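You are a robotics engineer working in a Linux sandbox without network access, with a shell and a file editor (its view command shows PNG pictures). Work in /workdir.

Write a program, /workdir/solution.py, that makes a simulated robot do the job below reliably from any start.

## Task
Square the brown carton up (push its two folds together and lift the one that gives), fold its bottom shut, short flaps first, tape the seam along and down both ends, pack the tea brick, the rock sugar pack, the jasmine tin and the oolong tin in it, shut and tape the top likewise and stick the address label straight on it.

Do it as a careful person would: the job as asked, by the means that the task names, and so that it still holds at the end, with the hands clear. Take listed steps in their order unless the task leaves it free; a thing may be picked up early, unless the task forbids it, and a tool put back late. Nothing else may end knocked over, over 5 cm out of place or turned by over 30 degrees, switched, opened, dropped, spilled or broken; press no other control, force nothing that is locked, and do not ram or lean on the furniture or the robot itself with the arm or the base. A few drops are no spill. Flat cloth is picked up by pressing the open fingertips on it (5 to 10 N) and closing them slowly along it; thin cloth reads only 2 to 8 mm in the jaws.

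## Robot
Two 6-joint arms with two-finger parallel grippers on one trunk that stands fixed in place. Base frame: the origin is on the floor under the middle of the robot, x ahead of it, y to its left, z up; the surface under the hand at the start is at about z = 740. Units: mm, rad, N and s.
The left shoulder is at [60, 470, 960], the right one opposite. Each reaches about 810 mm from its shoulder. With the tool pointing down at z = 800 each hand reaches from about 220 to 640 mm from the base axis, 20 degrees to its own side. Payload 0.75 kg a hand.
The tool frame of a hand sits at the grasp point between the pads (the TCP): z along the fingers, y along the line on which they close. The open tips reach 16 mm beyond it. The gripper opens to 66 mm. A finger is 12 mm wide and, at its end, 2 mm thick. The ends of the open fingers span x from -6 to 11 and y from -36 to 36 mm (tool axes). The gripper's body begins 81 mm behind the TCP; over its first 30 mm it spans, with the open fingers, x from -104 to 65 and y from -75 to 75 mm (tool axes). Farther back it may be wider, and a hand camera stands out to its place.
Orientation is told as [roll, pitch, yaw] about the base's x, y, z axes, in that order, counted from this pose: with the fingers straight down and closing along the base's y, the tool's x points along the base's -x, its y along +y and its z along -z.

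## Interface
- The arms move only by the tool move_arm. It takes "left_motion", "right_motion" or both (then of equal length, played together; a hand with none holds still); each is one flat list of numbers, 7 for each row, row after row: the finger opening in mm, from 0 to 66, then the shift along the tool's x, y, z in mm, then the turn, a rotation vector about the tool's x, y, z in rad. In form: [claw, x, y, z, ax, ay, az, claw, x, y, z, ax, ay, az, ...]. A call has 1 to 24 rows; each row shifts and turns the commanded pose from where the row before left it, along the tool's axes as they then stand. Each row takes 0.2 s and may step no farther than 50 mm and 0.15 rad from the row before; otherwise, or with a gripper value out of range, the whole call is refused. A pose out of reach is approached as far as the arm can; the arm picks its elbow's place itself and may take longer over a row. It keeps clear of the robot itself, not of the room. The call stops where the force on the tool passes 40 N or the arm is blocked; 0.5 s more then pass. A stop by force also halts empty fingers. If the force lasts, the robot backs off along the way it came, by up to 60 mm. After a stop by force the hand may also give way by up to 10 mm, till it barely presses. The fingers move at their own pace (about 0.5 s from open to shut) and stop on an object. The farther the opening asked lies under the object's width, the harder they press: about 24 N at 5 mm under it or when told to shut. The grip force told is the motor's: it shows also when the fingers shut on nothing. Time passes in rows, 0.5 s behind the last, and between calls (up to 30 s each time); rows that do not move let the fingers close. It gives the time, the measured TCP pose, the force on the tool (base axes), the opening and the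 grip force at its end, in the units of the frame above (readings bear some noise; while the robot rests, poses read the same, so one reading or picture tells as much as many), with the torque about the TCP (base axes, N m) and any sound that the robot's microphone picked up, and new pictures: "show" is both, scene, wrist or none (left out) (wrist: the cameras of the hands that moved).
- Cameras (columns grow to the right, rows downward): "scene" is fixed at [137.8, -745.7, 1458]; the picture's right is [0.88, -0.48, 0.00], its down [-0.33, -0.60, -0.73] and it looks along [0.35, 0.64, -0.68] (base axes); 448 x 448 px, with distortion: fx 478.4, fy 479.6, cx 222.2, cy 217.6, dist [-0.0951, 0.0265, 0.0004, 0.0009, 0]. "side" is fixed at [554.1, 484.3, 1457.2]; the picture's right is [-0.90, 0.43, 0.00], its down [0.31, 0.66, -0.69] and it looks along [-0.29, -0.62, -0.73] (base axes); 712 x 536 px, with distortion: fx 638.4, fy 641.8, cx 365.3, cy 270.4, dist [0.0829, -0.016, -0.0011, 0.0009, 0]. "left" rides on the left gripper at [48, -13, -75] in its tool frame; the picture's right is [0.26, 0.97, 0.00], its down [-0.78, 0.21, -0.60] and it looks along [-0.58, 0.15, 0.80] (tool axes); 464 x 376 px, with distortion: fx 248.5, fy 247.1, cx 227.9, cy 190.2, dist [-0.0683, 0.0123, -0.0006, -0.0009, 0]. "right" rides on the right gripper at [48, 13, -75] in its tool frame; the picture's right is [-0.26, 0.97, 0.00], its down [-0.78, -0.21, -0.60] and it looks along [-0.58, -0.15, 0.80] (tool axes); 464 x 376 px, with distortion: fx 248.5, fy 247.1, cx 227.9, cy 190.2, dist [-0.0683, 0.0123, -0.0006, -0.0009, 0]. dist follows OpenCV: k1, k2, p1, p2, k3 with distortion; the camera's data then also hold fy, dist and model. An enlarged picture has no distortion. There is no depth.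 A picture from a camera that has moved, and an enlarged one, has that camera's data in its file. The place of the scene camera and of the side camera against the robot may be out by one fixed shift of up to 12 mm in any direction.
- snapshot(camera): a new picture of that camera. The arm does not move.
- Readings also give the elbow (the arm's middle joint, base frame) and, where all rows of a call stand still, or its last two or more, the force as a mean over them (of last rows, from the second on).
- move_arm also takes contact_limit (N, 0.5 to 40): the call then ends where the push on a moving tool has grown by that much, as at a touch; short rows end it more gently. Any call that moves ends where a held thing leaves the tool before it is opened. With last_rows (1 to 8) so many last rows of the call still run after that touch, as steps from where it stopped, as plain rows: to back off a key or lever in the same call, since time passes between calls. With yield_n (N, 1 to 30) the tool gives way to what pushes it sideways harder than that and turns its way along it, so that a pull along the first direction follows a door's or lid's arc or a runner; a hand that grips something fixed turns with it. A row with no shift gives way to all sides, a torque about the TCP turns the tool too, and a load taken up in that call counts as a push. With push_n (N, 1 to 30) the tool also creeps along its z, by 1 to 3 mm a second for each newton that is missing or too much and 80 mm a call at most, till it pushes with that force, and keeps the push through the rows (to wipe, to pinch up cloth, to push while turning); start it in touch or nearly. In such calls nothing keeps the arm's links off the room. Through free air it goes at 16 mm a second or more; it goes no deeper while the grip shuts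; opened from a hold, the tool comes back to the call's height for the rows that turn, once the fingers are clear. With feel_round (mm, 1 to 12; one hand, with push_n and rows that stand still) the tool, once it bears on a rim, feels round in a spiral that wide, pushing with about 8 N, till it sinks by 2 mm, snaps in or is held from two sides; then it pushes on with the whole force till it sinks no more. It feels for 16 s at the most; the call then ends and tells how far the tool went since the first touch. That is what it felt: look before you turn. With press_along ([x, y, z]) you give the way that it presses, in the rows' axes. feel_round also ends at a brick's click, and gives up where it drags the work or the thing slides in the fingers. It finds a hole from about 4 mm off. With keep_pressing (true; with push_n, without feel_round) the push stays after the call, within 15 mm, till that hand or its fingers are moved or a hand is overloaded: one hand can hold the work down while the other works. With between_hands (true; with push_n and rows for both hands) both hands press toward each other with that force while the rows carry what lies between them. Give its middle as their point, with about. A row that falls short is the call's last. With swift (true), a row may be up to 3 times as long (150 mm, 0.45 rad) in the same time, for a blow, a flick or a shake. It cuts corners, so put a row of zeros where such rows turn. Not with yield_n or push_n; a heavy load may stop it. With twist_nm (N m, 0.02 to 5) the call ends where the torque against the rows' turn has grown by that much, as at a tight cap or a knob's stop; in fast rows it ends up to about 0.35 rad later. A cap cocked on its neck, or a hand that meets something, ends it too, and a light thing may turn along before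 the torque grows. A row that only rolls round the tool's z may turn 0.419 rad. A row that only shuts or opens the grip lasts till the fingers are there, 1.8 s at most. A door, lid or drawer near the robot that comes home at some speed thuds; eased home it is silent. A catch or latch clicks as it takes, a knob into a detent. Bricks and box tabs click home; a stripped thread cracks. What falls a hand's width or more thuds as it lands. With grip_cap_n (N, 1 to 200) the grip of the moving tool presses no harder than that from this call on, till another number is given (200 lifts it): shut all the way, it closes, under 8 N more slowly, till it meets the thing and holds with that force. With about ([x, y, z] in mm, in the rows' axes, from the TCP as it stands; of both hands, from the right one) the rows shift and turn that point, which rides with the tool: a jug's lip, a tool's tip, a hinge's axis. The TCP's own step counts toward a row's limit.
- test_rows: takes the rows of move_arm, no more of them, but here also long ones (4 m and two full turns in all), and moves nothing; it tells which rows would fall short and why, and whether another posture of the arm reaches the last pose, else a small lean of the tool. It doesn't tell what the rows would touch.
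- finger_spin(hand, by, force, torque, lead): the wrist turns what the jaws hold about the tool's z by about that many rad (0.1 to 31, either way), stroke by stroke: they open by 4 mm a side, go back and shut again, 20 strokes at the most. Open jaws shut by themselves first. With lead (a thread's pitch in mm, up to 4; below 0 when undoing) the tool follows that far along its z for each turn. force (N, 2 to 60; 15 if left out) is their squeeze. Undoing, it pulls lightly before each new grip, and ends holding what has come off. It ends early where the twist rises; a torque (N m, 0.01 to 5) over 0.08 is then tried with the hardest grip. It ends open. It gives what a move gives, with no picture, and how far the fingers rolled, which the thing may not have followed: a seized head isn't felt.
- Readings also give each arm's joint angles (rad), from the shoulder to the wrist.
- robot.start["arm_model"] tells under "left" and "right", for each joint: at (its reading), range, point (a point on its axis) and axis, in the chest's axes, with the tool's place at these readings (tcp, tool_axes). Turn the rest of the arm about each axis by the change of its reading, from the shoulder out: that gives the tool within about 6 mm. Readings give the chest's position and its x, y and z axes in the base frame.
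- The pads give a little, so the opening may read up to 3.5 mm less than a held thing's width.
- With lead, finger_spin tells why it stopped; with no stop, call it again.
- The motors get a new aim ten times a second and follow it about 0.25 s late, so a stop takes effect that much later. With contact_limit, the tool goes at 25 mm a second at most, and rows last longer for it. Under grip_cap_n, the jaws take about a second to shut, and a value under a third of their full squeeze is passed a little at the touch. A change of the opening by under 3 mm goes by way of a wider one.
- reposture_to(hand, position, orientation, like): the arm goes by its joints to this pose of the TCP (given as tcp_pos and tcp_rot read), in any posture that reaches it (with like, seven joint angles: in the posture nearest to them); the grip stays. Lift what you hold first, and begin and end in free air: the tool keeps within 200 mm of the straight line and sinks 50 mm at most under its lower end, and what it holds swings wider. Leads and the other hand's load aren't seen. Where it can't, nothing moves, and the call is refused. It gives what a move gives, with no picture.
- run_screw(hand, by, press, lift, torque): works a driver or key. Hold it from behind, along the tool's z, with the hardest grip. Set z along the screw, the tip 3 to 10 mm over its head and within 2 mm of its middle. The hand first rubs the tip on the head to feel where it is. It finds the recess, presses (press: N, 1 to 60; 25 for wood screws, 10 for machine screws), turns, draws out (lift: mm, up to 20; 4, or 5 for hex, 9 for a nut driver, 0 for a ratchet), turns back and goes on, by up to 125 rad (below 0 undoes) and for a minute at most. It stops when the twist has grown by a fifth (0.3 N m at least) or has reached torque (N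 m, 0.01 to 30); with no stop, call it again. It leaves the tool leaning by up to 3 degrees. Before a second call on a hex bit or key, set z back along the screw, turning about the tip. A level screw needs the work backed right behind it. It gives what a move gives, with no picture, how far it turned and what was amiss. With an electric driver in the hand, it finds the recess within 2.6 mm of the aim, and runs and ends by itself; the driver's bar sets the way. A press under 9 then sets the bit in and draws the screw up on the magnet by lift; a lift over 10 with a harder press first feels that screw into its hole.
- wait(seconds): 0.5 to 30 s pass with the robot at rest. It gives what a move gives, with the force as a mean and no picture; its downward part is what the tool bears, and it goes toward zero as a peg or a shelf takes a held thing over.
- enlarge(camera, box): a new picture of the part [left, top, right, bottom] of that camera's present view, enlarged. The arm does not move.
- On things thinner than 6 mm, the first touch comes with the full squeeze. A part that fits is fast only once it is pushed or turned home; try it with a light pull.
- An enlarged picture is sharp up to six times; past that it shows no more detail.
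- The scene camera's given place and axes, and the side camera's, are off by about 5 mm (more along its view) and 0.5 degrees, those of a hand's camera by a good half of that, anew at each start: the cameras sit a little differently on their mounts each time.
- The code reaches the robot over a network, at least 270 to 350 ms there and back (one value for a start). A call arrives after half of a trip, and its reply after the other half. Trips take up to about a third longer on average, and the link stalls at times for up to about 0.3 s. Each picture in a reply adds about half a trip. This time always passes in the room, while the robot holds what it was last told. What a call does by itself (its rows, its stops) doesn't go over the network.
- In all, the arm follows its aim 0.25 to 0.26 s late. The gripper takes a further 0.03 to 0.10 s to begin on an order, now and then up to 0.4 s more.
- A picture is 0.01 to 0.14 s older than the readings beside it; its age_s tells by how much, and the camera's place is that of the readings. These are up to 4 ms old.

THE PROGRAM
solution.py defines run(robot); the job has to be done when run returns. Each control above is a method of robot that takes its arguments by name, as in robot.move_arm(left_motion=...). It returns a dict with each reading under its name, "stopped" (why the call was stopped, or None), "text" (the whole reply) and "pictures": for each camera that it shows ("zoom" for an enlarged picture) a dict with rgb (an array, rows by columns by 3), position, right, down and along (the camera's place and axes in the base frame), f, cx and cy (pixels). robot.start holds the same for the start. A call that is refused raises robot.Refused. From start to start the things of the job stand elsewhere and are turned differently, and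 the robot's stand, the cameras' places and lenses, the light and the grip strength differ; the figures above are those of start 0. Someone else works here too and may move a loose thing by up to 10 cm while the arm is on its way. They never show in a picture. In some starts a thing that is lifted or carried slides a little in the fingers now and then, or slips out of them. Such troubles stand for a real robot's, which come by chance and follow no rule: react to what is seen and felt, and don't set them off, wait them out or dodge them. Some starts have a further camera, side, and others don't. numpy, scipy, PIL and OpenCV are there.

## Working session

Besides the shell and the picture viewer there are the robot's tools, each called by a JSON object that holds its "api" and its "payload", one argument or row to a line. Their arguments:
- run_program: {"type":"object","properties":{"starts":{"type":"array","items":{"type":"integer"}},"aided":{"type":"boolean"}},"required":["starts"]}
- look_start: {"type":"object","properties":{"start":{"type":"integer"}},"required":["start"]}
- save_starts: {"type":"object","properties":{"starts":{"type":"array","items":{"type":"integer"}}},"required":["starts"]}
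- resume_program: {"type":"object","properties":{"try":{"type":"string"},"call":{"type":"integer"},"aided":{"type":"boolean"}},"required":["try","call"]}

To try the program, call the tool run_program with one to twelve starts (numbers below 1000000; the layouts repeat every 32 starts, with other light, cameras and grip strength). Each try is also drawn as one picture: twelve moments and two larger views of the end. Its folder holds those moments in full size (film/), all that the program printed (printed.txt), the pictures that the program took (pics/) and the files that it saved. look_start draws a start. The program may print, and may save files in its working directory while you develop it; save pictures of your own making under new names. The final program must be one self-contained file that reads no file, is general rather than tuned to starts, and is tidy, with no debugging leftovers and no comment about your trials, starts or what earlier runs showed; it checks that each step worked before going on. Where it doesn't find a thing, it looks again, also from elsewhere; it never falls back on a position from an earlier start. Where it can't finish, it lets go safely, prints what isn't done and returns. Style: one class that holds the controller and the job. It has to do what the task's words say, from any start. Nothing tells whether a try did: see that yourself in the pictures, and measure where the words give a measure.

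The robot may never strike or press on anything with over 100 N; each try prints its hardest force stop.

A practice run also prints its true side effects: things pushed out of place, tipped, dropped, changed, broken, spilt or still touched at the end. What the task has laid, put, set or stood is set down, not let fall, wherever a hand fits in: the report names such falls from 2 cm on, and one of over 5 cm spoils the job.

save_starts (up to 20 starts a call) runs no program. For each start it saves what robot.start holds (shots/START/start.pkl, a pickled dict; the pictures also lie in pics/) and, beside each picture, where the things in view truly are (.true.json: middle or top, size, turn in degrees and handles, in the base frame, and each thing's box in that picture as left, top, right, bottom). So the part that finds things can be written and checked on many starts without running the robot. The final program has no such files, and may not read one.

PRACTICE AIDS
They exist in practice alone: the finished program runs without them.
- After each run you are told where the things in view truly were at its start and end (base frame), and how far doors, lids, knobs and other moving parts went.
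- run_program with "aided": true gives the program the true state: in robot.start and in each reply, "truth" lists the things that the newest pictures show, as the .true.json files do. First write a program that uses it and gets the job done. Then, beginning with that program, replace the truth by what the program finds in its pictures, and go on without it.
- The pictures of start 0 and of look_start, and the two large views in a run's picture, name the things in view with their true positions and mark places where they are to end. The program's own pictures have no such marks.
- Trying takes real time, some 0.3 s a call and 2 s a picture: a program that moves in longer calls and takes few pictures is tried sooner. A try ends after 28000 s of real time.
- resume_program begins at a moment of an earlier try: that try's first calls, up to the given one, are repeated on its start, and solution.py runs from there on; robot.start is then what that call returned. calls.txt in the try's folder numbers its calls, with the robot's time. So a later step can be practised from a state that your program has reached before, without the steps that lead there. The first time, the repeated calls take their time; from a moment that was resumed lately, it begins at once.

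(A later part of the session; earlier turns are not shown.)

```bash
cd /workdir; sed -n 331,602p src/c_control.py
```

```text
            self.reposture(hand)

    def attempt(self, step, *arguments, tries=4):
        """Does a step; if it goes wrong, the hands back off and it is begun again."""
        for left in range(tries)[::-1]:
            try:
                return step(*arguments)
            except Trouble as trouble:
                if not left:
                    raise
                print(f'Once more, as {trouble}.')
            for hand in HANDS:
                with suppress(Trouble):
                    self.back_off(hand)

    # ----------------------------------------------------------------------------------------------------- looking

    def camera_pose(self, view, offset, shift, mount):
        """Where a picture was taken from, given the errors of the arm's readings and of the camera's mount."""
        told = true = self.cameras[view.camera].first.told
        if view.camera in HANDS:
            position, axes = forward(view.camera, view.joints + offset)[:2]
            told, true = ((p + a @ HAND_CAMERA[view.camera][0], a) for p, a in (view.tool, (position + shift, axes)))
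        position, axes = nudged(true, mount)
        change = axes @ told[1].T
        return position + change @ (view.told[0] - told[0]), change @ view.told[1]

    def locate(self, view):
        arm = self.arms.get(view.camera, SimpleNamespace(offset=0, shift=0))
        view.pose = self.camera_pose(view, arm.offset, arm.shift, self.cameras[view.camera].mount)

    def view(self, name, picture):
        view, camera = make_view(picture), self.cameras[name]
        view.camera = name
        if name in HANDS:
            view.joints, view.tool = self.told_joints(name), self.told_pose(name)
        self.locate(view)
        tint = table_tint(view) if len(camera.tints) < 9 else None
        camera.tints += [] if tint is None else [tint]
        view.warmth, view.masks = colour_masks(view.rgb, np.median(camera.tints or [PLAIN_TINT], 0))
        return view

    def snap(self, *names):
        return [self.view(name, self.robot.snapshot(camera=name)['pictures'][name]) for name in names]

    def viewpoints(self, hand, target, distances, tilts, azimuths=range(0, 360, 30), margin=50):
        """Joint angles at which a hand's camera has the target in view ahead of the fingers."""
        ray = frame(HAND_CAMERA[hand][1], X)
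        poses = []
        for tilt in tilts:
            for azimuth in azimuths:
                along = heading(azimuth) * sin(tilt) - Z * cos(tilt)
                for roll in range(0, 360, 30):
                    axes = frame(along, heading(azimuth + 180)) @ turn(Z, roll) @ ray.T
                    poses += [(target - along * d - axes @ HAND_CAMERA[hand][0], axes) for d in distances]
        joints, slack = self.solve(hand, *map(np.array, zip(*poses)))
        joints = joints[(slack > 35) & (joint_room(joints) > 0.25)]
        joints = joints[self.clearance(hand, joints) > margin] if len(joints) else joints
        if not len(joints):
            raise Trouble(f'the {hand} camera cannot be brought to bear')
        positions, axes = self.pose_at(hand, joints)
        boxes = [box for box in self.boxes() if distance_to(box, target) > 10]
        unseen = hidden(boxes, (positions + axes @ HAND_CAMERA[hand][0])[:, None], target + ring(25, 25, 0)).sum(1)
        return joints[unseen == unseen.min()]

    def look_from(self, hand, goal):
        self.travel(hand, goal, WIDE, show='wrist')
        return self.view(hand, self.reading['pictures'][hand])

    def look_at(self, hand, target, distances=(260, 340, 420), tilts=(15, 30, 45), **options):
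        """A picture of the target from the nearest good viewpoint."""
        joints = self.viewpoints(hand, target, distances, tilts, **options)
        return self.look_from(hand, joints[np.linalg.norm((joints - self.arms[hand].goal) * JOINT_LEVER, axis=1).argmin()])

    def park(self, *hands):
        for hand in hands or HANDS:
            if np.any(self.arms[hand].goal != PARKED[hand]):
                self.travel(hand, PARKED[hand], WIDE)

    # ------------------------------------------------------------------------------------------------- calibration

    def adjust(self, views, place, reaches):
        """Fits the errors of both arms and of all cameras, and the flat carton's place, to the carton's outline."""
        names = list(self.cameras)
        spread = np.concatenate([(50, 50, 10)] + [ARM_SPREAD if name in HANDS else FIXED_SPREAD for name in names])
        values = np.zeros(len(spread))

        def errors_of(name, scaled):
            first = 3 + 15 * names.index(name)
            return np.split((scaled * spread)[first:first + 15], [6, 9])

        def carton(scaled):
            return [placed(part, place + (scaled * spread)[:3]) for part in flat_shape()]

        def errors(scaled):
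            corners = np.vstack(carton(scaled))
            return np.concatenate([misses(edges, corners, self.camera_pose(edges.view, *errors_of(edges.view.camera,
                                   scaled))) * edges.scale * 0.5 for edges in matches] + [scaled])

        for reach in reaches:
            matches = [match(view, carton(values), reach) for view in views]
            result = least_squares(errors, values, loss='soft_l1', max_nfev=12)
            values = result.x
            for name in names:
                offset, shift, self.cameras[name].mount = errors_of(name, values)
                if name in HANDS:
                    self.arms[name].goal = self.arms[name].goal + offset - self.arms[name].offset
                    self.arms[name].offset, self.arms[name].shift = offset, shift
            for view in views:
                self.locate(view)
        corners = np.vstack(carton(values))
        agreeing = [(np.abs(misses(edges, corners)) < 2.5).sum() / max(1, len(edges.edges)) for edges in matches]
        return place + (values * spread)[:3], np.array(agreeing)

    def calibrate(self):
        """Looks at the flat carton from many postures to learn how far the arms and cameras are from their readings."""
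        self.obstacles = {'unseen': [block((0, 0, 0), (150, -900, 0), (900, 900, 110)),
                                     block((0, 0, 0), (540, -900, 0), (900, 900, 450))]}
        for hand in HANDS:
            self.reposture(hand)
        self.park()
        views = self.snap(*self.cameras)
        place = find_flat([view for view in views if view.camera in self.fixed])
        for hand in HANDS:
            candidates = self.viewpoints(hand, placed(np.zeros(3), place), (300, 380, 460), (10, 25, 40, 52), margin=40)
            for joints in spread_out(candidates, 9):
                views.append(self.look_from(hand, joints))
            self.park(hand)
        for view in views:
            if view.camera in HANDS:
                sight(view, [placed(part, place) for part in flat_shape()])
        place, agreeing = self.adjust(views, place, (8, 4, 2.5))
        if np.sort(agreeing)[2] < 0.7:
            raise Trouble('the pictures of the carton do not agree')
        self.note_flat(place)
        return views

    # ------------------------------------------------------------------------------------------------- the things

    def note(self, name, place):
        self.places[name] = np.array(place, float)
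        self.obstacles[name] = [block(place, *corners) for corners in self.models[name].boxes]

    def note_seen(self, name, place):
        """A thing belongs where it is first seen, or where someone else has put it since."""
        if name not in self.homes or name not in self.fallen and apart(place, self.places[name], 30, 180):
            self.homes[name] = place
        self.note(name, place)

    def spots(self, name, model, low, high, pitch=16):
        """Places between two corners of the table where a thing may stand, clear of the other things."""
        points = grid((*low, TABLE + 10), (*high, TABLE + 10), (*((np.array(high) - low) // pitch + 1).astype(int), 1))
        for box in self.boxes(name):
            points = points[distance_to(box, points) > 8]
        return np.vstack([np.c_[points[:, :2], np.full(len(points), yaw)] for yaw in model.yaws])

    def note_flat(self, place):
        self.places['carton'] = place
        self.obstacles['carton'] = [block(place, (-190, -131, 0), (190, 131, 14))]

    def carton_parts(self, shear, flaps):
        """The squared carton's panels about its place. Its x points left, its y toward the robot."""
        parts = tube_shape(flaps, [90 * self.carton.sealed] * 4, shear)
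        parts = [part @ turn(X, -90 * self.carton.lying).T for part in parts]
        return [part - Z * np.vstack(parts)[:, 2].min() for part in parts]

    def note_carton(self, place, **state):
        vars(self.carton).update(state)
        corners = np.vstack(self.carton_parts(self.carton.shear, self.carton.flaps))
        self.places['carton'] = np.array([*place[:2], wrap(place[2])])
        self.obstacles['carton'] = [block(place, corners.min(0), corners.max(0))]

    def fit_carton(self, views, flaps):
        """Fits the carton with its flaps at about those angles: place, shear and flap angles, and the agreement."""
        def shape(values):
            return [placed(part, values) for part in self.carton_parts(values[3], values[4:])]

        known, shear = self.places['carton'], self.carton.shear
        points = np.vstack([part[::2] * 0.8 + part.mean(0) * 0.2 for part in self.carton_parts(shear, flaps)])
        sought = search(views, 'card', points, places_near(known, 120, 30, (17, 17, 7)))[0]
        return [fit(views, shape, np.r_[place, shear, flaps], (20, 20, 8, 5, 6, 6, 6, 6), outside=('table', 'white', 'dark'))
                for place in (known, sought)]

    def see_carton(self, hands=HANDS, states=()):
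        """Finds the squared carton anew with the fixed cameras and those hands' cameras.

        Its flaps may be as last noted or in one of those states.
        """
        if hands:
            self.park(*hands)
        views = self.snap(*hands, *self.fixed)
        fits = [result for flaps in (self.carton.flaps, *states) for result in self.fit_carton(views, flaps)]
        values, agreeing = max(fits, key=lambda result: result[1])
        self.seen = views, values, agreeing
        self.cs()
        if agreeing < 0.4:
            raise Trouble('the carton does not look as it should')
        self.note_carton(values[:3], shear=values[3], flaps=np.clip(values[4:], -45, 90))

    def on_carton(self, point, axes, force=(0, 0, 0), tip=None, place=None):
        """A pose with its force, all given in the carton's axes."""
        place, shear = self.places['carton'] if place is None else place, self.carton.shear
        point = np.array([point[0] + point[1] * sin(shear), point[1] * cos(shear), point[2]])
        return *by_tip(placed(point, place), turn(Z, place[2]) @ axes, tip), turn(Z, place[2]) @ force

    def spot(self, name, views):
        """Notes where a thing is, if those pictures show it. One that has fallen may lie on any side."""
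        region, expected = REGIONS.get(name, REGIONS['goods']), self.places.get(name)
        models = MODELS[name] if name in self.fallen else [self.models[name]]
        found = [(*find(views, model, self.spots(name, model, *region), self.boxes(name), expected), model)
                 for model in models]
        place, agreeing, model = max(found, key=lambda result: result[1])
        self.spotted(name, views, found)  # DEV
        if place is not None:
            self.models[name] = model
            self.note_seen(name, place)
        return place is not None

    def seek(self, name, views):
        """Finds a thing on the table, in the pictures at hand or else in new ones from one place after another."""
        low, high = REGIONS.get(name, REGIONS['goods'])
        for stand in grid((*low, TABLE), (*high, TABLE), (5, 7, 1))[[17, 12, 22, 15, 19, 8, 26, 11, 24]]:
            if self.spot(name, views):
                return
            self.fallen.add(name)
            hand = 'left' if stand[1] > -100 else 'right'
            with suppress(Trouble):
                self.park(OTHER[hand])
                views = views[-2:] + [self.look_at(hand, stand, (340, 420, 500))]
        raise Trouble(f'the {name} is not to be seen')

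    def see(self, name):
        """Looks at a thing from close by, and once more if it has been moved."""
        for _ in range(2):
            middle = placed(self.models[name].points.mean(0), self.places[name])
            hand = 'left' if middle[1] > -60 else 'right'
            self.park(OTHER[hand])
            self.seek(name, [*self.snap(*self.fixed), self.look_at(hand, middle)])
            if np.linalg.norm(placed(self.models[name].points.mean(0), self.places[name]) - middle) < 50:
                break
        return self.places[name]

    def see_again(self, name, views):
        """By how much a thing is off its noted place in pictures taken just before it is gripped."""
        model, place = self.models[name], self.places[name]
        spots = self.spots(name, model, place[:2] - 112, place[:2] + 112)
        seen = find(views, model, spots, self.boxes(name), place)
        self.spotted(name, views, [(*seen, model)])  # DEV
        if seen[0] is not None:
            self.note_seen(name, seen[0])
            change = np.r_[(seen[0] - place)[:2], 0 if model.round else wrap(seen[0][2] - place[2], 180)]
            if np.linalg.norm(change) < 14:
                return change
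        raise Trouble(f'the {name} has been moved')

    def survey(self):
        """Calibrates, and finds the things on the table and the table's front edge."""
        views = self.calibrate()
        for hand, y, tilts in (('left', 80, (25, 35)), ('left', 240, (0, 15)), ('right', -540, (0, 15))):
            views.append(self.look_at(hand, np.array([420, y, TABLE]), (380, 440), tilts))
        views += self.snap(*self.fixed)
        for name in MODELS:
            self.seek(name, views)
        self.fallen.clear()
        del self.obstacles['unseen']
        points = grid((150, -650, TABLE), (330, 350, TABLE), (37, 40, 1)).reshape(37, 40, 3)
        shown = sum(sample(view.masks['table'], project(view, points)) for view in views).sum(1)
        self.edge = points[np.argmax(shown > shown.max() / 2), 0, 0]

    def free_around(self, points, ignore=('carton',)):
        """For each set of points, its least distance from the things on the table."""
        return np.min([distance_to(box, points).min(-1) for box in self.boxes(*ignore)], 0)
```

```bash
cd /workdir; cat src/d_square.py src/e_shut.py
```

```text
    # --------------------------------------------------------------------------------------------------- squaring

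    def see_flat(self):
        self.park()
        self.note_flat(find_flat(self.snap(*HANDS, 'scene'), self.places['carton']))
        return self.places['carton']

    def fold_poses(self, place):
        """Poses with the shut fingertips at the folds: two of the left hand at the one that stays, with its tips
        turned thin and turned broad, and one of the right hand at the one that gives."""
        stays, gives = placed(X * -190, place), placed(X * 190, place)
        return (by_tip(stays + Z, lean(place[2], 28, -90)), by_tip(stays + Z * 3, lean(place[2], 29, 180)),
                by_tip(gives + Z * 4, lean(place[2] + 180, 22, 180), TIP_EDGE))

    def flat_goal(self, place):
        """Where the flat carton leaves room for both hands and for its own opening."""
        rim = np.vstack([ring(190, 130, 8), grid((-145, -130, 8), (145, 130, 8), (4, 2, 1))])
        walls = [grid((-190 - up, -130, up), (0, 130, 0), (1, 9, 1)) for up in np.linspace(0, 115, 5)]
        poses = self.fold_poses((0, 0, 0))
        hands = [position - Z * TABLE + hand_points(0) @ axes.T + X * away
                 for (position, axes), away in zip(poses, (-10, -10, 15))]
        goals = np.vstack([place, grid((340, -330, -102), (440, -180, -72), (6, 16, 6))])
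        room = self.free_around(swept(np.vstack([rim, *walls, *hands]), goals))
        change = goals - place
        change[:, 2] = wrap(change[:, 2])
        way = np.min([self.free_around(swept(rim, place + change * t)) for t in (0.2, 0.4, 0.6, 0.8)], 0)
        support = swept(grid((-200, -50, 0), (200, 50, 0)), goals)[..., 0].min(1) - self.edge
        wrists = swept([backed(poses[0], HAND_LENGTH)[0] - Z * TABLE], goals)[:, 0] - self.arms['left'].shift
        reach = UPPER_ARM + FOREARM - np.linalg.norm(wrists - SHOULDER['left'], axis=1)
        scores = np.minimum.reduce([room, way + 10, support + 5, reach - 12, np.full(len(goals), 16)])
        scores -= np.linalg.norm((goals - FLAT_PLACE) * (0.1, 0.06, 0.35), axis=1)
        scores[0] += 5
        return goals[scores.argmax()]

    def dragging_ways(self, stops):
        """Poses in which the shut fingertips of each hand follow a spot of the flat carton through those places."""
        def way(hand, spots):
            def plan(points, swing, tilt):
                return [by_tip(point, lean(bearing(points[2] - SHOULDER[hand]) + swing, tilt)) for point in points]

            return self.choose(hand, plan, spots, (0, 20, -20, 40), (25, 35, 45, 52), gap=0,
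                               ignore=('table', 'carton', OTHER[hand]))

        tracks = np.swapaxes(swept(np.vstack([ring(150, 85, 9), ring(110, 40, 9)]), stops), 0, 1)
        left = way('left', tracks[np.linalg.norm(tracks - SHOULDER['left'], axis=2).max(1).argsort()[:16]])
        opposite = 1.5 * placed(np.zeros(3), stops[0]) - 0.5 * left[0][0]
        return {'left': left, 'right': way('right', tracks[np.linalg.norm(tracks[:, 0] - opposite, axis=1).argsort()[:3]])}

    def slide_flat(self):
        """Slides the flat carton under two fingertips to where it can be opened."""
        share = 1.0
        for _ in range(5):
            place = self.see_flat()
            change = way_to(place, self.flat_goal(place))
            print(self.robot.calls, 'flat', place, 'true', self.true_flat() - place, 'change', change, share)  # DEV
            if not change.any():
                return
            stops = place + np.linspace(0, min(share, 45 / (abs(change[2]) + 1)), 5)[:, None] * change
            try:
                ways, share = self.dragging_ways(stops), 1.0
            except Trouble:
                share /= 2
                continue
            for hand, way in ways.items():
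                self.travel(hand, shifted(way[0], Z * 30), 0)
            self.settle(*HANDS, within=4)
            self.move({hand: [(*way[0], Z * -6)] for hand, way in ways.items()}, step=12)
            drag = {hand: unit(way[-1][0] - way[0][0]) * 1.5 - Z * 6 for hand, way in ways.items()}
            self.move({hand: [(*pose, drag[hand]) for pose in way[1:]] for hand, way in ways.items()}, step=12)
            self.move({hand: [(*shifted(way[-1], Z * 70), Z * 0)] for hand, way in ways.items()})
            self.note_flat(stops[-1])
        self.see_flat()

    def touch_down(self, hand, pose, force):
        """Lowers a hand to a pose on the table, and tells by how much the table is higher than was thought."""
        self.go(hand, (*shifted(pose, -Z * 3), -Z * force), step=8)
        higher = self.pose(hand)[0][2] - pose[0][2]
        print('   touch', hand, round(higher, 1), self.true_flat() - self.places['carton'])  # DEV
        if higher > 4:
            raise Trouble(f'the {hand} fingertips came down on something')
        return higher

    def check_fold(self, lag):
        """The right fingertips must have the fold against them, neither holding them back nor letting them run on."""
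        if np.linalg.norm(self.pose('right')[0] - self.aim('right')[0]) > lag:
            away = heading(self.places['carton'][2]) * 15
            self.move({hand: [(*self.pose(hand), Z * 0), shifted(self.pose(hand), away * side + Z * 8),
                              shifted(self.pose(hand), away * side * 2 + Z * 70)]
                       for hand, side in (('left', -1), ('right', 1))}, step=10)
            raise Trouble('the fold did not come up')

    def open_tube(self, height):
        """Pushes the flat carton's folds together and lifts the one that gives, on past upright as card springs back.

        The fold only gives if the right fingertips, that high above the table, meet it between its two layers.
        """
        place = self.places['carton']
        toward = -heading(place[2])
        left, broad, right = self.fold_poses(place)
        left, right = shifted(left, toward * 12), shifted(right, -toward * 14)
        self.travel('left', shifted(left, Z * 45), 0)
        self.travel('right', shifted(right, Z * 45), 0)
        self.move({'left': [shifted(left, Z * 14)], 'right': [shifted(right, Z * 14)]}, step=15)
        self.settle(*HANDS, within=2.5)
        self.touch_down('left', left, 6)
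        right = shifted(right, Z * (self.touch_down('right', right, 12) + height))
        self.go('right', (*right, Z * 0), step=8)
        self.settle('right', within=1)
        left, right = shifted(left, -toward * 10 - Z * 3), shifted(right, toward * 14)
        self.move({'left': [(*left, -Z * 6), (*left, -Z * 6 - toward * 12)],
                   'right': [right, (*right, toward * 15)]}, step=5)
        self.rep('push'); self.tr()  # DEV
        hinge = placed(X * 30 + Z * 3, place) + toward * 4

        def arc(angle, push, down=0.0, radius=160.0):
            point = hinge + radius * (Z * sin(angle) - toward * cos(angle))
            return *by_tip(point, right[1], TIP_EDGE), toward * push - Z * down

        self.go('right', shifted(right, Z * 22), step=3)
        self.rep('lift'); self.tr()  # DEV
        self.check_fold(20)
        self.move({'left': [(*left, -Z * 6 - toward * 3)], 'right': [arc(25, 7)]}, step=5)
        self.go('right', arc(40, 6, 1), step=6)
        self.rep('40'); self.tr()  # DEV
        self.check_fold(17)
        left = shifted(broad, toward * 8 - Z * 3)
        self.move({'left': [left], 'right': [arc(50, 6, 3)]}, step=16)
        self.go('right', arc(60, 6, 6), arc(72, 6, 11), arc(84, 5, 18), step=8)
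        self.rep('84'); self.tr()  # DEV
        self.check_fold(16)
        self.move({'left': [(*shifted(left, toward * 8 + Z * 12), Z * 0), shifted(left, toward * 35 + Z * 60),
                            shifted(left, toward * 110 + Z * 150), shifted(left, toward * 170 + Z * 200)],
                   'right': [arc(87, 4, 19), arc(93, 2, 18), arc(99, 0, 15), arc(105, 0, 12)]}, step=25)
        self.go('right', arc(115, 0, 9), arc(125, 0, 7), arc(134, 0, 7), step=8)
        self.robot.wait(seconds=10)
        self.rep('137'); self.tr()  # DEV
        self.go('right', arc(125, 0, 4), arc(110, 0, 3), arc(98, 0, 2), arc(90, 0, 0, 166), step=6)
        self.go('right', arc(84, 0, 0, 180), arc(78, 0, 0, 215), step=10)
        self.note_carton(np.r_[placed(X * -80, place)[:2], place[2] + 180], lying=True, shear=5, flaps=[0] * 4)

    def square_up(self):
        heights = iter((6.7, 5.3, 8, 6.7, 4, 9.3))

        def once():
            self.slide_flat()
            self.open_tube(next(heights))

        self.attempt(once, tries=6)

    def work_place(self):
        """Where the carton is best shut, taped and turned over: within reach of both arms and clear of the things."""
        body = np.vstack([ring(120, 90, 20), ring(120, 135, 60), grid((120, -90, 70), (190, 90, 70), (2, 5, 1))])
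        best, low, high = WORK_PLACES[self.carton.sealed]
        goals = grid((*low, best[2]), (*high, best[2]), (7, 11, 1))
        support = swept(ring(113, 83, 0), goals)[..., 0].min(1) - self.edge
        scores = np.minimum.reduce([self.free_around(swept(body, goals)), support + 25, np.full(len(goals), 25)])
        return goals[(scores - np.linalg.norm(goals - best, axis=1) * 0.2).argmax()]

    def stand_up(self):
        """Takes the carton by its far long flap, the upper one while it lies, and stands it square at the work place."""
        self.see_carton()
        carton, start, goal = self.carton, self.places['carton'], self.work_place()
        far, change, self.homes['carton'] = self.middle_height(), way_to(start, goal), goal

        def plan(along, skew, roll):
            poses = []
            for t, lift in ((0, 0), (0.02, 8), (0.2, 14), (0.4, 12), (0.6, 10), (0.8, 10), (1, 10)):
                tilt, shear = 90 * (1 - t) * carton.lying, carton.shear * (1 - t)
                height = far * cos(tilt) + (HALF_WIDE * cos(shear) + 1.5) * sin(tilt) + lift
                point = turn(X, -tilt) @ (along - HALF_WIDE * sin(shear), -HALF_WIDE * cos(shear), HINGE_LONG + FLAP - 15)
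                axes = turn(X, -tilt * 8 / 9) @ turn(Y, skew) @ DOWN @ turn(Z, roll)
                poses.append((placed(point + Z * height, start + change * t), turn(Z, start[2] + change[2] * t) @ axes))
            return [backed(poses[0], 50)] + poses + [shifted(poses[-1], Z * 42)]

        way = self.choose('right', plan, (0, 25, 50), (0, -15, 15, -30, 30), (0, 180), gap=50, ignore=('carton',))
        self.travel('right', way[0], 50)
        self.settle('right')
        self.go('right', way[1], step=20)
        if not 1 < self.grip('right', 0) < 7:
            self.grip('right', 50)
            self.go('right', way[0])
            raise Trouble('the flap was missed')
        self.go('right', *way[2:-1], step=18)
        self.settle('right', within=3)
        self.go('right', (*shifted(way[-2], -Z * 10), -Z * 2), step=6)
        self.note_carton(goal, lying=False, shear=0.0)
        self.rep('set'); self.tr()
        if not carton.sealed:
            push = [self.on_carton((HALF_LONG + off, 55, far + 25), lean(180, 33)) for off in (62, -12, 40)]
            self.travel('left', push[0][:2], 0)
            self.go('left', push[1], step=8)
            self.rep('square'); self.tr()
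            self.go('left', push[2], step=8)
            self.rep('back'); self.tr()
        self.grip('right', 40)
        self.go('right', (*way[-1], Z * 0))

    # ------------------------------------------------------------------------------------------------------ shutting

    def middle_height(self):
        """How far the middle of the standing carton's walls is above the table."""
        return HINGE_LONG + (BOARD / 2 if self.carton.sealed else FLAP)

    def from_left(self):
        """The left hand's axes at the carton's top, as flat as it can be while its wrist stays bent."""
        return lean(180, 47 if self.carton.sealed else 51)

    def flap_point(self, outward, across, angle, radius, off=5.0):
        """A point off the outer face of the upper flap on that side, when the flap is folded by that angle."""
        reach, hinge = (HALF_LONG, HINGE_SHORT) if outward[0] else (HALF_WIDE, HINGE_LONG)
        return (outward * (reach - radius * sin(angle) + off * cos(angle)) + across
                + Z * (self.middle_height() + hinge + radius * cos(angle) + off * sin(angle)))

    def fold_short_flaps(self):
        """Folds both short flaps in against each other; then the open right fingers take over and hold both."""
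        self.note_carton(self.places['carton'] - (0, 0, self.carton.shear / 2), shear=0.0)
        upright, finger = turn(Z, -10) @ turn(X, -5) @ frame(-Z, -Y), np.array([2.5, WIDE / 2, 16])
        left, right = [], []
        for angle, off, push, down in ((0, 28, 0, 0), (0, 5, 0, 0), (25, 4, 2, 2), (50, 4, 2, 4), (75, 3, 1, 5), (100, 2, 0, 5)):
            left.append(self.on_carton(self.flap_point(X, Y * 3, angle * 1.05, 62 - angle / 10, off + 2),
                                       self.from_left(), (-push, 0, -down)))
            right.append(self.on_carton(self.flap_point(-X, Y * (6 + angle / 8), angle, 62, off), upright, (push, 0, -down), finger))
        self.travel('left', left[0][:2], 0)
        self.travel('right', shifted(right[0], Z * 55), WIDE)
        self.go('right', right[0], step=20)
        self.settle(*HANDS, within=2.5)
        for k in range(1, 6):
            self.move({'left': left[k:k + 1], 'right': right[k:k + 1]}, step=9)
            self.rep('pushed'); self.tr()
        self.settle(*HANDS, within=4)
        self.rep('shorts'); self.tr()
        self.go('right', self.on_carton((0, 19, self.middle_height() + HINGE_SHORT - 11), upright, (0, 0, -7)), step=5)
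        self.rep('centre'); self.tr()
        self.go('left', (*shifted(left[-1], Z * 25), Z * 0), backed(shifted(left[-1], Z * 25), 100), step=15)
        self.rep('handed'); self.tr()

    def fold_long_flaps(self):
        """The left hand pinches the far long flap and turns it over the short ones, which frees the right hand to shut
        the near one. Then the open left fingers shut the far flap and hold both down."""
        def pinch(angle, down):
            point = self.flap_point(-Y, X * 86, angle, 46, 0)
            return self.on_carton(point, turn(X, -angle) @ lean(180, 47), (0, 0, -down), np.zeros(3))

        self.travel('left', backed(pinch(0, 0), 75), 56, margin=15)
        self.settle('left', within=3)
        self.go('left', pinch(0, 0), step=20)
        self.settle('left', within=3)
        self.grip('left', 0)
        self.rep('pinch'); self.tr()
        self.go('left', pinch(16, 2), pinch(32, 4), pinch(46, 6), step=9)
        self.rep('rolled'); self.tr()
        self.go('right', (*shifted(self.aim('right'), Z * 30), Z * 0), shifted(self.aim('right'), Z * 130), step=15)
        self.rep('up'); self.tr()
        right = [self.on_carton(self.flap_point(Y, X * 5, angle, radius, off), lean(-90, 47 if self.carton.sealed else 55), (0, -push, -down))
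                 for angle, radius, off, push, down in ((0, 68, 32, 0, 0), (0, 68, 6, 0, 0), (25, 66, 5, 2, 2.5),
                                                        (50, 62, 5, 2, 4.5), (75, 58, 5, 1, 6), (93, 56, 5, 0, 7))]
        self.travel('right', right[0][:2], 0)
        self.settle('right', within=3)
        self.go('right', *right[1:], step=9)
        self.rep('near'); self.tr()
        self.go('left', pinch(62, 4), step=9)
        self.robot.wait(seconds=10)
        self.go('left', pinch(40, 0), step=9)
        self.grip('left', 24)
        self.go('left', backed(self.aim('left'), 75), step=15)
        self.rep('out'); self.tr()
        outer = np.array([2.5, 26, 16])
        left = [self.on_carton(self.flap_point(-Y, X * 70, angle, radius, off), self.from_left(), (0, push, -down), outer)
                for angle, radius, off, push, down in ((15, 68, 25, 0, 0), (28, 68, 5, 0, 0), (45, 68, 4, 2.5, 2.5),
                                                       (62, 67, 4, 2.5, 4.5), (78, 62, 3, 1, 6), (91, 56, 2, 0, 11))]
        self.arms['left'].gap = 52
        self.go('left', backed(left[0], 70), left[0])
        self.settle('left', within=3)
        for pose in left[1:]:
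            self.move({'left': [pose], 'right': [(*right[-1][:2], right[-1][2] - pose[2] * (0.7, 0.7, 0))]}, step=9)
            self.rep('far'); self.tr()
        self.go('right', (*backed(right[-1], 15), Z * 0), backed(right[-1], 90))
        self.rep('held'); self.tr()
        self.robot.wait(seconds=10)
        self.go('left', (*shifted(left[-1], Z * 15), Z * 0), shifted(left[-1], Z * 80), step=15)
        self.note_carton(self.places['carton'], flaps=SPRUNG)

    def shut(self):
        """Folds the upper flaps in. The long ones spring back halfway, and keep the short ones down."""
        self.line_up()
        self.fold_short_flaps()
        self.fold_long_flaps()
        self.see_carton()
        if min(self.carton.flaps[:2]) < 70 or min(self.carton.flaps[2:]) < 35:
            raise Trouble('the flaps did not stay folded')
```

```bash
cd /workdir; cat src/f_tape.py
```

```text
    # ------------------------------------------------------------------------------------------------- the tape gun

    def gun_way(self, place, slant, skew, stand):
        """Places of the gun that stand it up on its nose, as the fingers can only hold it hanging, and bring it to
        the carton's near end. It begins slanted and skewed about the spot where it is gripped, as the wrist needs.
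        """
        first, carton = turn(Z, place[2] + skew) @ turn(X, -slant), self.places['carton']
        nose, stand = by_tip(placed(GUN_GRIP, place), first, GUN_GRIP - GUN_NOSE)[0], np.array([*stand, TABLE])
        ahead = bearing(stand - SHOULDER['right'])
        keys = np.array([(*nose, ahead + wrap(place[2] + skew - ahead), 0, slant), (*stand, ahead + 45, 32, 0),
                         (*stand, ahead + 95, 58, 0), (*stand, ahead + 135, 80, 0), (*(stand + Z * 22), ahead + 135, 80, 0),
                         (*placed(np.array([-190, 0, 22]), carton), carton[2] + 90, 80, 0)])
        stops = np.vstack([*(np.linspace(a, b, n, False) for a, b, n in zip(keys, keys[1:], (6, 4, 3, 1, 4))), keys[-1]])
        return [by_tip(point, turn(Z, yaw) @ turn(Y, pitch) @ turn(X, -slant), GUN_NOSE)
                for *point, yaw, pitch, slant in stops]

    def see_gun_in_hand(self):
        """Measures how the gun sits in the fingers, by its red handle and the rim of its hub."""
        if self.opening('right') < 12:
            raise Trouble('the tape gun is not in the hand')
        view, (position, axes) = self.snap('right')[0], self.pose('right')
        hub = drum(130, 26, 37, 52, 53)
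        parts = [grid((-55, -10, 14), (71.5, 10, 42)), hub[hub[:, 0] < 120]]

        def seat(values):
            own = rotation(np.radians([0, *values[2:]])) @ ON_GUN
            return by_tip(np.array([values[0], 0, values[1]]), own, GUN_GRIP)

        def shape(values):
            origin, own = seat(values)
            return [position + (origin + part @ own.T) @ axes.T for part in parts]

        guesses = (0, 0, 0), (0, 12, 0), (14, 0, 0), (12, 10, 0), (28, 0, 0), (0, 0, -14), (0, 0, 14)
        fits = [fit([view], shape, (*guess, 0), (10, 8, 10, 4), (9, 4, 2, 1.2), inside='pink', outside=('not pink',))
                for guess in guesses]
        values, agreeing = max(fits, key=lambda result: result[1])
        print(self.robot.calls, 'seat', values, round(agreeing, 2), self.opening('right'), self.reading['right_grasp_force'])  # DEV
        if agreeing > 0.6:
            self.hold('right', 'tape gun', *seat(values))

    def grip_gun(self, above, pose, flipped):
        """Comes down on the gun, after a last look at it, and shuts the fingers."""
        model, place = self.models['tape gun'], self.places['tape gun']
        self.travel('right', self.solve('right', *above, flipped)[0], model.gap, margin=30)
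        self.settle('right')
        seen = place + self.see_again('tape gun', self.snap('right', *self.fixed))
        above, pose = (shifted(own, placed(model.grip, seen) - placed(model.grip, place)) for own in (above, pose))
        self.go('right', backed(pose, 42), step=20)
        self.settle('right')
        self.go('right', pose, step=14)
        self.settle('right')
        if abs(self.grip('right', 0) - model.width) > 6:
            self.grip('right', model.gap)
            self.go('right', above)
            raise Trouble('the tape gun was missed')

    def way_home(self):
        """Poses that draw the fallen gun to its place, or a part of the way. One on edge is then laid over flat."""
        model, place = self.models['tape gun'], self.places['tape gun']
        goals, overs, tilts = [self.homes['tape gun']], [0], (12, -12, 26, -26, 40, -38)
        if model is GUN_ON_EDGE:
            goals = [np.r_[placed(heading(111) * 61, goal)[:2], goal[2] + 21] for goal in [*goals, *GUN_CLEARINGS]]
            overs = (64, 52, 40)

        def plan(share, goal, over, tilt, roll):
            begin, end, twist = placed(model.grip, place), placed(model.grip, goal), wrap(goal[2] - place[2])
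            way = [(begin + (end - begin) * share * t + Z * 8 * (0 < t < 1),
                    lean(place[2] + twist * share * t * t, tilt, roll)) for t in (0, 0.01, 0.2, 0.4, 0.6, 0.8, 0.99, 1)]
            hinge, (point, axes) = placed(Y * -29, goal), way[-1]
            for angle in np.linspace(0, over * (share == 1), 4)[1:]:
                tipped = turn(heading(goal[2]), angle)
                way.append((hinge + tipped @ (point - hinge), tipped @ axes))
            return [backed(way[0], 70), *way, backed(way[-1], 70), shifted(backed(way[-1], 70), Z * 70)]

        for share in (1, 0.6, 0.3):
            with suppress(Trouble):
                return self.choose('right', partial(plan, share), goals, overs, tilts, (180, 0), enough=8, least=-2,
                                   flipped=False, gap=model.gap, ignore=('tape gun',))
        raise Trouble('the tape gun is out of reach')

    def draw_gun_home(self):
        model, place, way = self.models['tape gun'], self.places['tape gun'], self.way_home()
        print('   fetch', place, model is GUN_ON_EDGE, self.left_room[:2])  # DEV
        self.grip_gun(*way[:2], False)
        self.go('right', *((*pose, Z * 2) for pose in way[2:8]), (*way[8], Z * 0), *way[9:-2], step=14)
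        self.grip('right', model.gap)
        self.go('right', *way[-2:], step=12)
        yaw = wrap(place[2] + bearing(way[8][1][:, 1]) - bearing(way[1][1][:, 1]))
        self.note('tape gun', np.r_[(way[8][0] - turn(Z, yaw) @ model.grip)[:2], yaw])

    def turn_gun_over(self):
        """Lifts the gun, which lies upside down, by its tail till it hangs, and lays it down on its other side."""
        place = self.places['tape gun']
        tail, yaw = placed(GUN_UPSIDE_DOWN.grip, place), place[2] + 180

        def plan(goal, stand, tilt, roll):
            top = np.array([*stand, TABLE + 315])
            way = [(tail + (top - tail) * (t, t, up), lean(yaw, tilt * (1 - t), roll))
                   for t, up in ((0, 0), (0.04, 0.15), (0.25, 0.5), (0.6, 0.85), (1, 1))]
            way += [(top, lean(yaw + wrap(goal[2] - yaw) * t, 0, roll)) for t in (0.33, 0.67, 1)]
            way += [(placed(np.array([along, 0, up]), goal), lean(goal[2], tilt, roll))
                    for along, up, tilt in ((135, 315, 55), (35, 255, 40), (-45, 170, 22), (-70, 85, 8), (-70, 27, 0))]
            return [backed(way[0], 70), *way, backed(way[-1], 80)]

        try:
            way = self.choose('right', plan, [self.homes['tape gun'], *GUN_CLEARINGS], GUN_STANDS[::3],
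                              (0, -15, 15, -30, 30, -45), (180, 0), enough=8, least=-2, flipped=False, gap=GUN_FLAT.gap,
                              ignore=('tape gun',))
        except Trouble:
            return self.draw_gun_home()
        print('   over', place, self.left_room[:2])  # DEV
        self.grip_gun(*way[:2], False)
        self.go('right', *((*pose, Z * 3) for pose in way[2:-2]), (*way[-2], Z * 0), step=14)
        self.grip('right', GUN_FLAT.gap)
        self.go('right', way[-1], step=14)
        self.note('tape gun', np.r_[way[-2][0][:2], bearing(way[-6][1][:, 2])])

    def fetch_gun(self):
        """Sees to it that the gun lies flat in its place, and tells where."""
        for _ in range(6):
            place, model = self.see('tape gun'), self.models['tape gun']
            if model is GUN_FLAT and not apart(place, self.homes['tape gun'], 35, 25):
                self.fallen.discard('tape gun')
                return place
            self.fallen.add('tape gun')
            if model is GUN_UPSIDE_DOWN:
                self.turn_gun_over()
            else:
                self.draw_gun_home()
        raise Trouble('the tape gun cannot be brought back')

    def choose_gun_way(self, place, seat):
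        """Tool poses for the gun's way when it sits so in the fingers, after one above its place."""
        def plan(*choices):
            way = [by_tip(origin, axes @ seat[1].T, seat[0]) for origin, axes in self.gun_way(place, *choices)]
            return [backed(way[0], 75)] + way

        return self.choose('right', plan, np.arange(0, 14, 0.7), (0, 6, 12), GUN_STANDS, enough=3, least=-6, flipped=True,
                           gap=GUN_FLAT.gap, ignore=('tape gun', 'table'))

    def take_gun(self):
        """Picks up the tape gun and lets it hang from the right hand."""
        seat, right = by_tip(np.zeros(3), ON_GUN, GUN_GRIP), self.arms['right']
        way = self.choose_gun_way(self.fetch_gun(), seat)
        print('   gun way', self.left_room[:2])  # DEV
        self.grip_gun(*way[:2], True)
        self.hold('right', 'tape gun', *seat)
        self.see_gun_in_hand()
        right.load.weight /= 2
        self.go('right', *way[2:-5], step=18)
        right.load.weight *= 2
        self.go('right', *way[-5:], step=18)

    def hang_gun(self):
        """Brings the hanging gun to beside the carton's near end, over the carton's top if that is in the way."""
        self.see_gun_in_hand()
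        if self.roller()[0] > -END - 30:
            here, over = self.aim('right'), self.rolling((-190, 70, 190, 0))
            way = [(np.maximum(here[0], (-np.inf, -np.inf, over[0][2])), here[1]), over[:2]]
            self.go('right', *((point, frame(heading(bearing(axes[:, 2])) + Z * 0.08, axes[:, 0]), Z * 0)
                               for point, axes in way), step=25)
        self.go('right', self.rolling((-190, 36 - self.top_height(), 186, 8)), step=25)

    def lay_gun_down(self):
        """Lays the gun down in its place, by the way that it was picked up."""
        place, right = self.homes['tape gun'], self.arms['right']
        if self.roller()[0] > -260:
            self.hang_gun()
        self.see_gun_in_hand()
        way = self.choose_gun_way(place, (right.load.origin, right.load.axes))
        print('   gun way back', self.left_room[:2])  # DEV
        here = 1 + np.argmin([np.linalg.norm(pose[1] - self.aim('right')[1]) for pose in way[1:]])
        if here > len(way) - 6:
            self.go('right', *way[here:-6:-1], step=18)
            self.settle('right', within=3)
        right.load.weight = GUN_FLAT.weight / 2
        self.go('right', *way[min(here, len(way) - 6):0:-1], step=18)
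        right.load = EMPTY
        self.go('right', way[1])
        self.grip('right', GUN_FLAT.gap)
        self.go('right', way[0], step=20)
        self.note('tape gun', place)
        self.fallen.add('tape gun')

    def put_gun_back(self):
        if self.arms['right'].load.name:
            self.lay_gun_down()
        self.fetch_gun()

    # ------------------------------------------------------------------------------------------------------- taping

    def top_height(self):
        return self.middle_height() + HINGE_LONG + BOARD

    def press_flaps(self):
        """Holds both long flaps down with the open left fingers."""
        poses = [self.on_carton((70, 0, self.top_height() + up), self.from_left(), force)
                 for up, force in ((80, Z * 0), (45, Z * 0), (20, Z * -5), (0, Z * -13), (0, (-3, 0, -16)))]
        self.travel('left', poses[0][:2], 52)
        self.settle('left', within=3)
        self.go('left', *poses[1:], step=9)
        self.note_carton(self.places['carton'], flaps=SHUT)

    def press_far_flap(self):
        """Takes the left hand off the seam, to hold the carton down beside the gun's way."""
        def plan(along, swing, tilt):
            return [self.on_carton((along, -60, self.top_height() + up), lean(180 - swing, tilt, -90), Z * -down)
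                    for up, down in ((35, 0), (0, 17))]

        here = self.aim('left')
        self.go('left', (*shifted(here, Z * 12), Z * 0), backed(shifted(here, Z * 30), 60), step=15)
        with self.keeping_out((60, -36, 0), (320, 40, self.top_height() + 130)):
            way = self.choose('left', plan, (55, 70, 85, 97), (40, 33, 26), (60, 52, 68), enough=14, gap=0,
                              ignore=('carton', 'right'))
        print('   far flap', self.left_room[:2])  # DEV
        self.travel('left', way[0][:2], 0, margin=20)
        self.settle('left', within=3)
        self.go('left', way[1], step=9)

    def rolling(self, stop, force=(0, 0, 0)):
        """The pose that has the gun at a stop and exerts that force with its roller.

        A stop tells how far the roller is along the seam and above the top, the gun's angle, and how far it dips.
        """
        (along, up, angle, dip), load = stop, self.arms['right'].load
        return self.on_carton((along, self.lane, self.top_height() + up), turn(X, dip) @ gun_axes(angle) @ load.axes.T,
                              force, load.tip)

    def roller(self):
        """Where the roller is, in the carton's axes from the middle of its top."""
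        place = self.places['carton']
        return (self.tip('right') - placed(Z * self.top_height(), place)) @ turn(Z, place[2])

    def roll(self, *poses):
        """Runs the gun through those poses, and tells whether tape was heard to come off the roll."""
        first = len(self.sounds)
        self.go('right', *poses, step=8)
        self.gun_rep(first)  # DEV
        return 'rip' in ' '.join(self.sounds[first:])

    def lanes(self):
        """Tries the gun's lane, then one to either side of it; it stays on the one where the search is left off."""
        usual = self.lane
        for aside in (0, -10, 10):
            self.lane = usual + aside
            yield
        self.lane = usual

    def meet_wall(self, side, up, angle, dip=0.0):
        """Presses the roller on an end wall, harder each time, until the tape takes. Tells how far along that is."""
        for _ in self.lanes():
            along = END + ROLLER + 14
            self.roll(self.rolling((side * along, up, angle, dip)))
            self.settle('right')
            for push in (4, 5.5, 7.5, 9.5):
                heard = self.roll(self.rolling((side * along, up, angle, dip), X * -side * push))
                along = side * self.roller()[0]
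                if heard:
                    return side * along
                if along < END - 4:
                    break
        raise Trouble('the tape does not take on the wall')

    def stick(self, stops, inward, push):
        """Rolls tape on from stop to stop. A piece where none comes off the roll is rolled again, harder or aside."""
        lift = np.array([inward[0], inward[2], 0, 0]) * -12
        for begin, end in zip(stops, stops[1:]):
            if not self.roll(*(self.rolling(stop, inward * push) for stop in (begin, end))):
                for _ in self.lanes():
                    if self.roll(self.rolling(end + lift), self.rolling(begin + lift),
                                 *(self.rolling(stop, inward * (push + 2)) for stop in (begin, end))):
                        break
                else:
                    raise Trouble('the tape does not take')

    def tape_near_end(self):
        """Rolls the tape up the near wall and round its edge, where the roller is lifted over the flaps' ends."""
        at, low = self.rolling, 240 if self.carton.sealed else 252
        self.go('right', at((-END - 67, 30, 205, 0)), at((-END - 52, -40, low, 0)), step=20)
        wall = self.meet_wall(-1, -50, low)
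        self.stick(np.array([(wall, -50, low, 0), (wall, -10, 254, 0)]), X, 6.5)
        self.roll(*map(at, [(wall - 3, -8, 248, 0), (wall - 2, 12, 222, 0), (6 - END, ROLLER + 5, 197, 0)]))
        self.roll(at((10 - END, ROLLER, 192, 0), (1, 0, -7)))
        self.roll(at((12 - END, ROLLER + 5, 190, 0)), at((25 - END, ROLLER + 4, 187, 0)))

    def tape_far_end(self):
        """Rolls the tape round the far edge and down the wall, and draws the gun away, which cuts the tape."""
        at, wall = self.rolling, END + ROLLER

        def plan(angle, dip):
            return [at((wall, -14, angle, dip / 4)), at((wall, -50, angle, dip)), at((wall + 18, -50, angle, dip))]

        options = list(product((86, 92, 98, 104), (0, 6, 12, 18)))
        room = self.room('right', [plan(*option) for option in options], ignore=('carton', 'left'))
        angle, dip = options[(np.minimum(room, 12) - np.dot(options, (0.15, 0.1))).argmax()]
        print('   far wall', angle, dip, room.max())  # DEV
        self.roll(at((wall + 3, 9, 150, 0), Z * -3), at((wall + 12, 0, 115, 0)))
        wall = self.meet_wall(1, -14, angle, dip / 4)
        self.stick(np.array([(wall, -14, angle, dip / 4), (wall, -43, angle, dip * 0.8)]), -X, 6.5)
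        whole = 'snap' not in ' '.join(self.sounds)
        self.roll(at((wall, -52, angle, dip), X * -6.5))
        self.roll(at((wall + 14, -48, angle + 4, dip)))
        away = (END + 42, -42, 130, dip / 2), (END + 85, -15, 148, 0), (END + 100, 60, 158, 0)
        self.go('right', *map(at, away), step=12)
        return whole

    def lay_tape(self):
        """Runs the gun up one end, along the seam and down the other end. Tells whether the tape stayed whole."""
        stops = np.linspace((26 - END, ROLLER, 186, 0), (END + 2, ROLLER, 168, 0), 7)
        self.sounds = []
        self.tape_near_end()
        self.stick(stops[:3], -Z, 7)
        self.press_far_flap()
        self.stick(stops[2:], -Z, 7)
        whole = self.tape_far_end()
        self.go('left', (*shifted(self.aim('left'), Z * 20), Z * 0), step=10)
        self.go('right', self.rolling((END + 60, 90, 175, 0)), step=25)
        return whole

    def bare_spots(self):
        """How many spots along the seam and down its two ends show no tape."""
        self.see_carton(states=[SPRUNG])
        place, top = self.places['carton'], self.top_height()
        views = self.snap(*self.cameras)
        for hand, side in (('right', -1), ('left', 1)):
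            views.append(self.look_at(hand, placed((side * END, 0, top - 15), place), (220, 290, 360), (40, 50, 60),
                                      azimuths=place[2] + 90 + side * 90 + np.arange(-45, 46, 15), margin=35))
            self.park(hand)
        spots = [((side * END, 0, top - down), X * side) for side in (-1, 1) for down in (10, 30)]
        spots += [((along, 0, top), Z) for along in range(-100, 101, 20)]
        points, normals = (np.array(values) for values in zip(*spots))
        taped = np.zeros(len(spots), bool)
        for view in views:
            across = placed(points[:, None] + Y * np.array([-10, 10, -45, 45])[:, None], place)
            warmth = sample(view.warmth, project(view, across))
            lane, beside = warmth[:, :2].mean(1), warmth[:, 2:].mean(1)
            sight_line = (view.pose[0] - across[:, 0]) @ turn(Z, place[2])
            facing = (sight_line * normals).sum(1) > 0.25 * np.linalg.norm(sight_line, axis=1)
            taped |= facing & (lane > 1.08) & (lane > beside + 0.22)
        print('   taped', taped.astype(int))  # DEV
        return (~taped).sum()

    def amiss_for_taping(self):
        """Whether the gun has turned in the fingers, or the carton has left its place."""
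        return self.arms['right'].load.axes[0, 0] < cos(14) or self.astray(1.3)

    def tape_once(self):
        """One strip from end to end. Tells whether it went on in one piece."""
        right = self.arms['right']
        self.park('left')
        if right.load.name:
            self.see_gun_in_hand()
            self.see_carton(('left',), [SPRUNG])
            if self.roller()[0] < -260 or self.amiss_for_taping():
                self.lay_gun_down()
        if not right.load.name:
            self.line_up()
            self.take_gun()
        self.hang_gun()
        self.see_carton(('left',), [SPRUNG])
        if self.amiss_for_taping():
            raise Trouble('the tape gun or the carton has shifted')
        self.press_flaps()
        return self.lay_tape()

    def tape(self):
        """Tapes the seam, and again where the sound or a look tells that tape is missing."""
        for _ in range(3):
            if not self.attempt(self.tape_once, tries=7):
                print('Once more, as the tape broke off.')
                self.attempt(self.tape_once, tries=5)
            self.attempt(self.put_gun_back, tries=6)
            if not self.attempt(self.bare_spots):
                return
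        raise Trouble('the tape does not hold everywhere')
```

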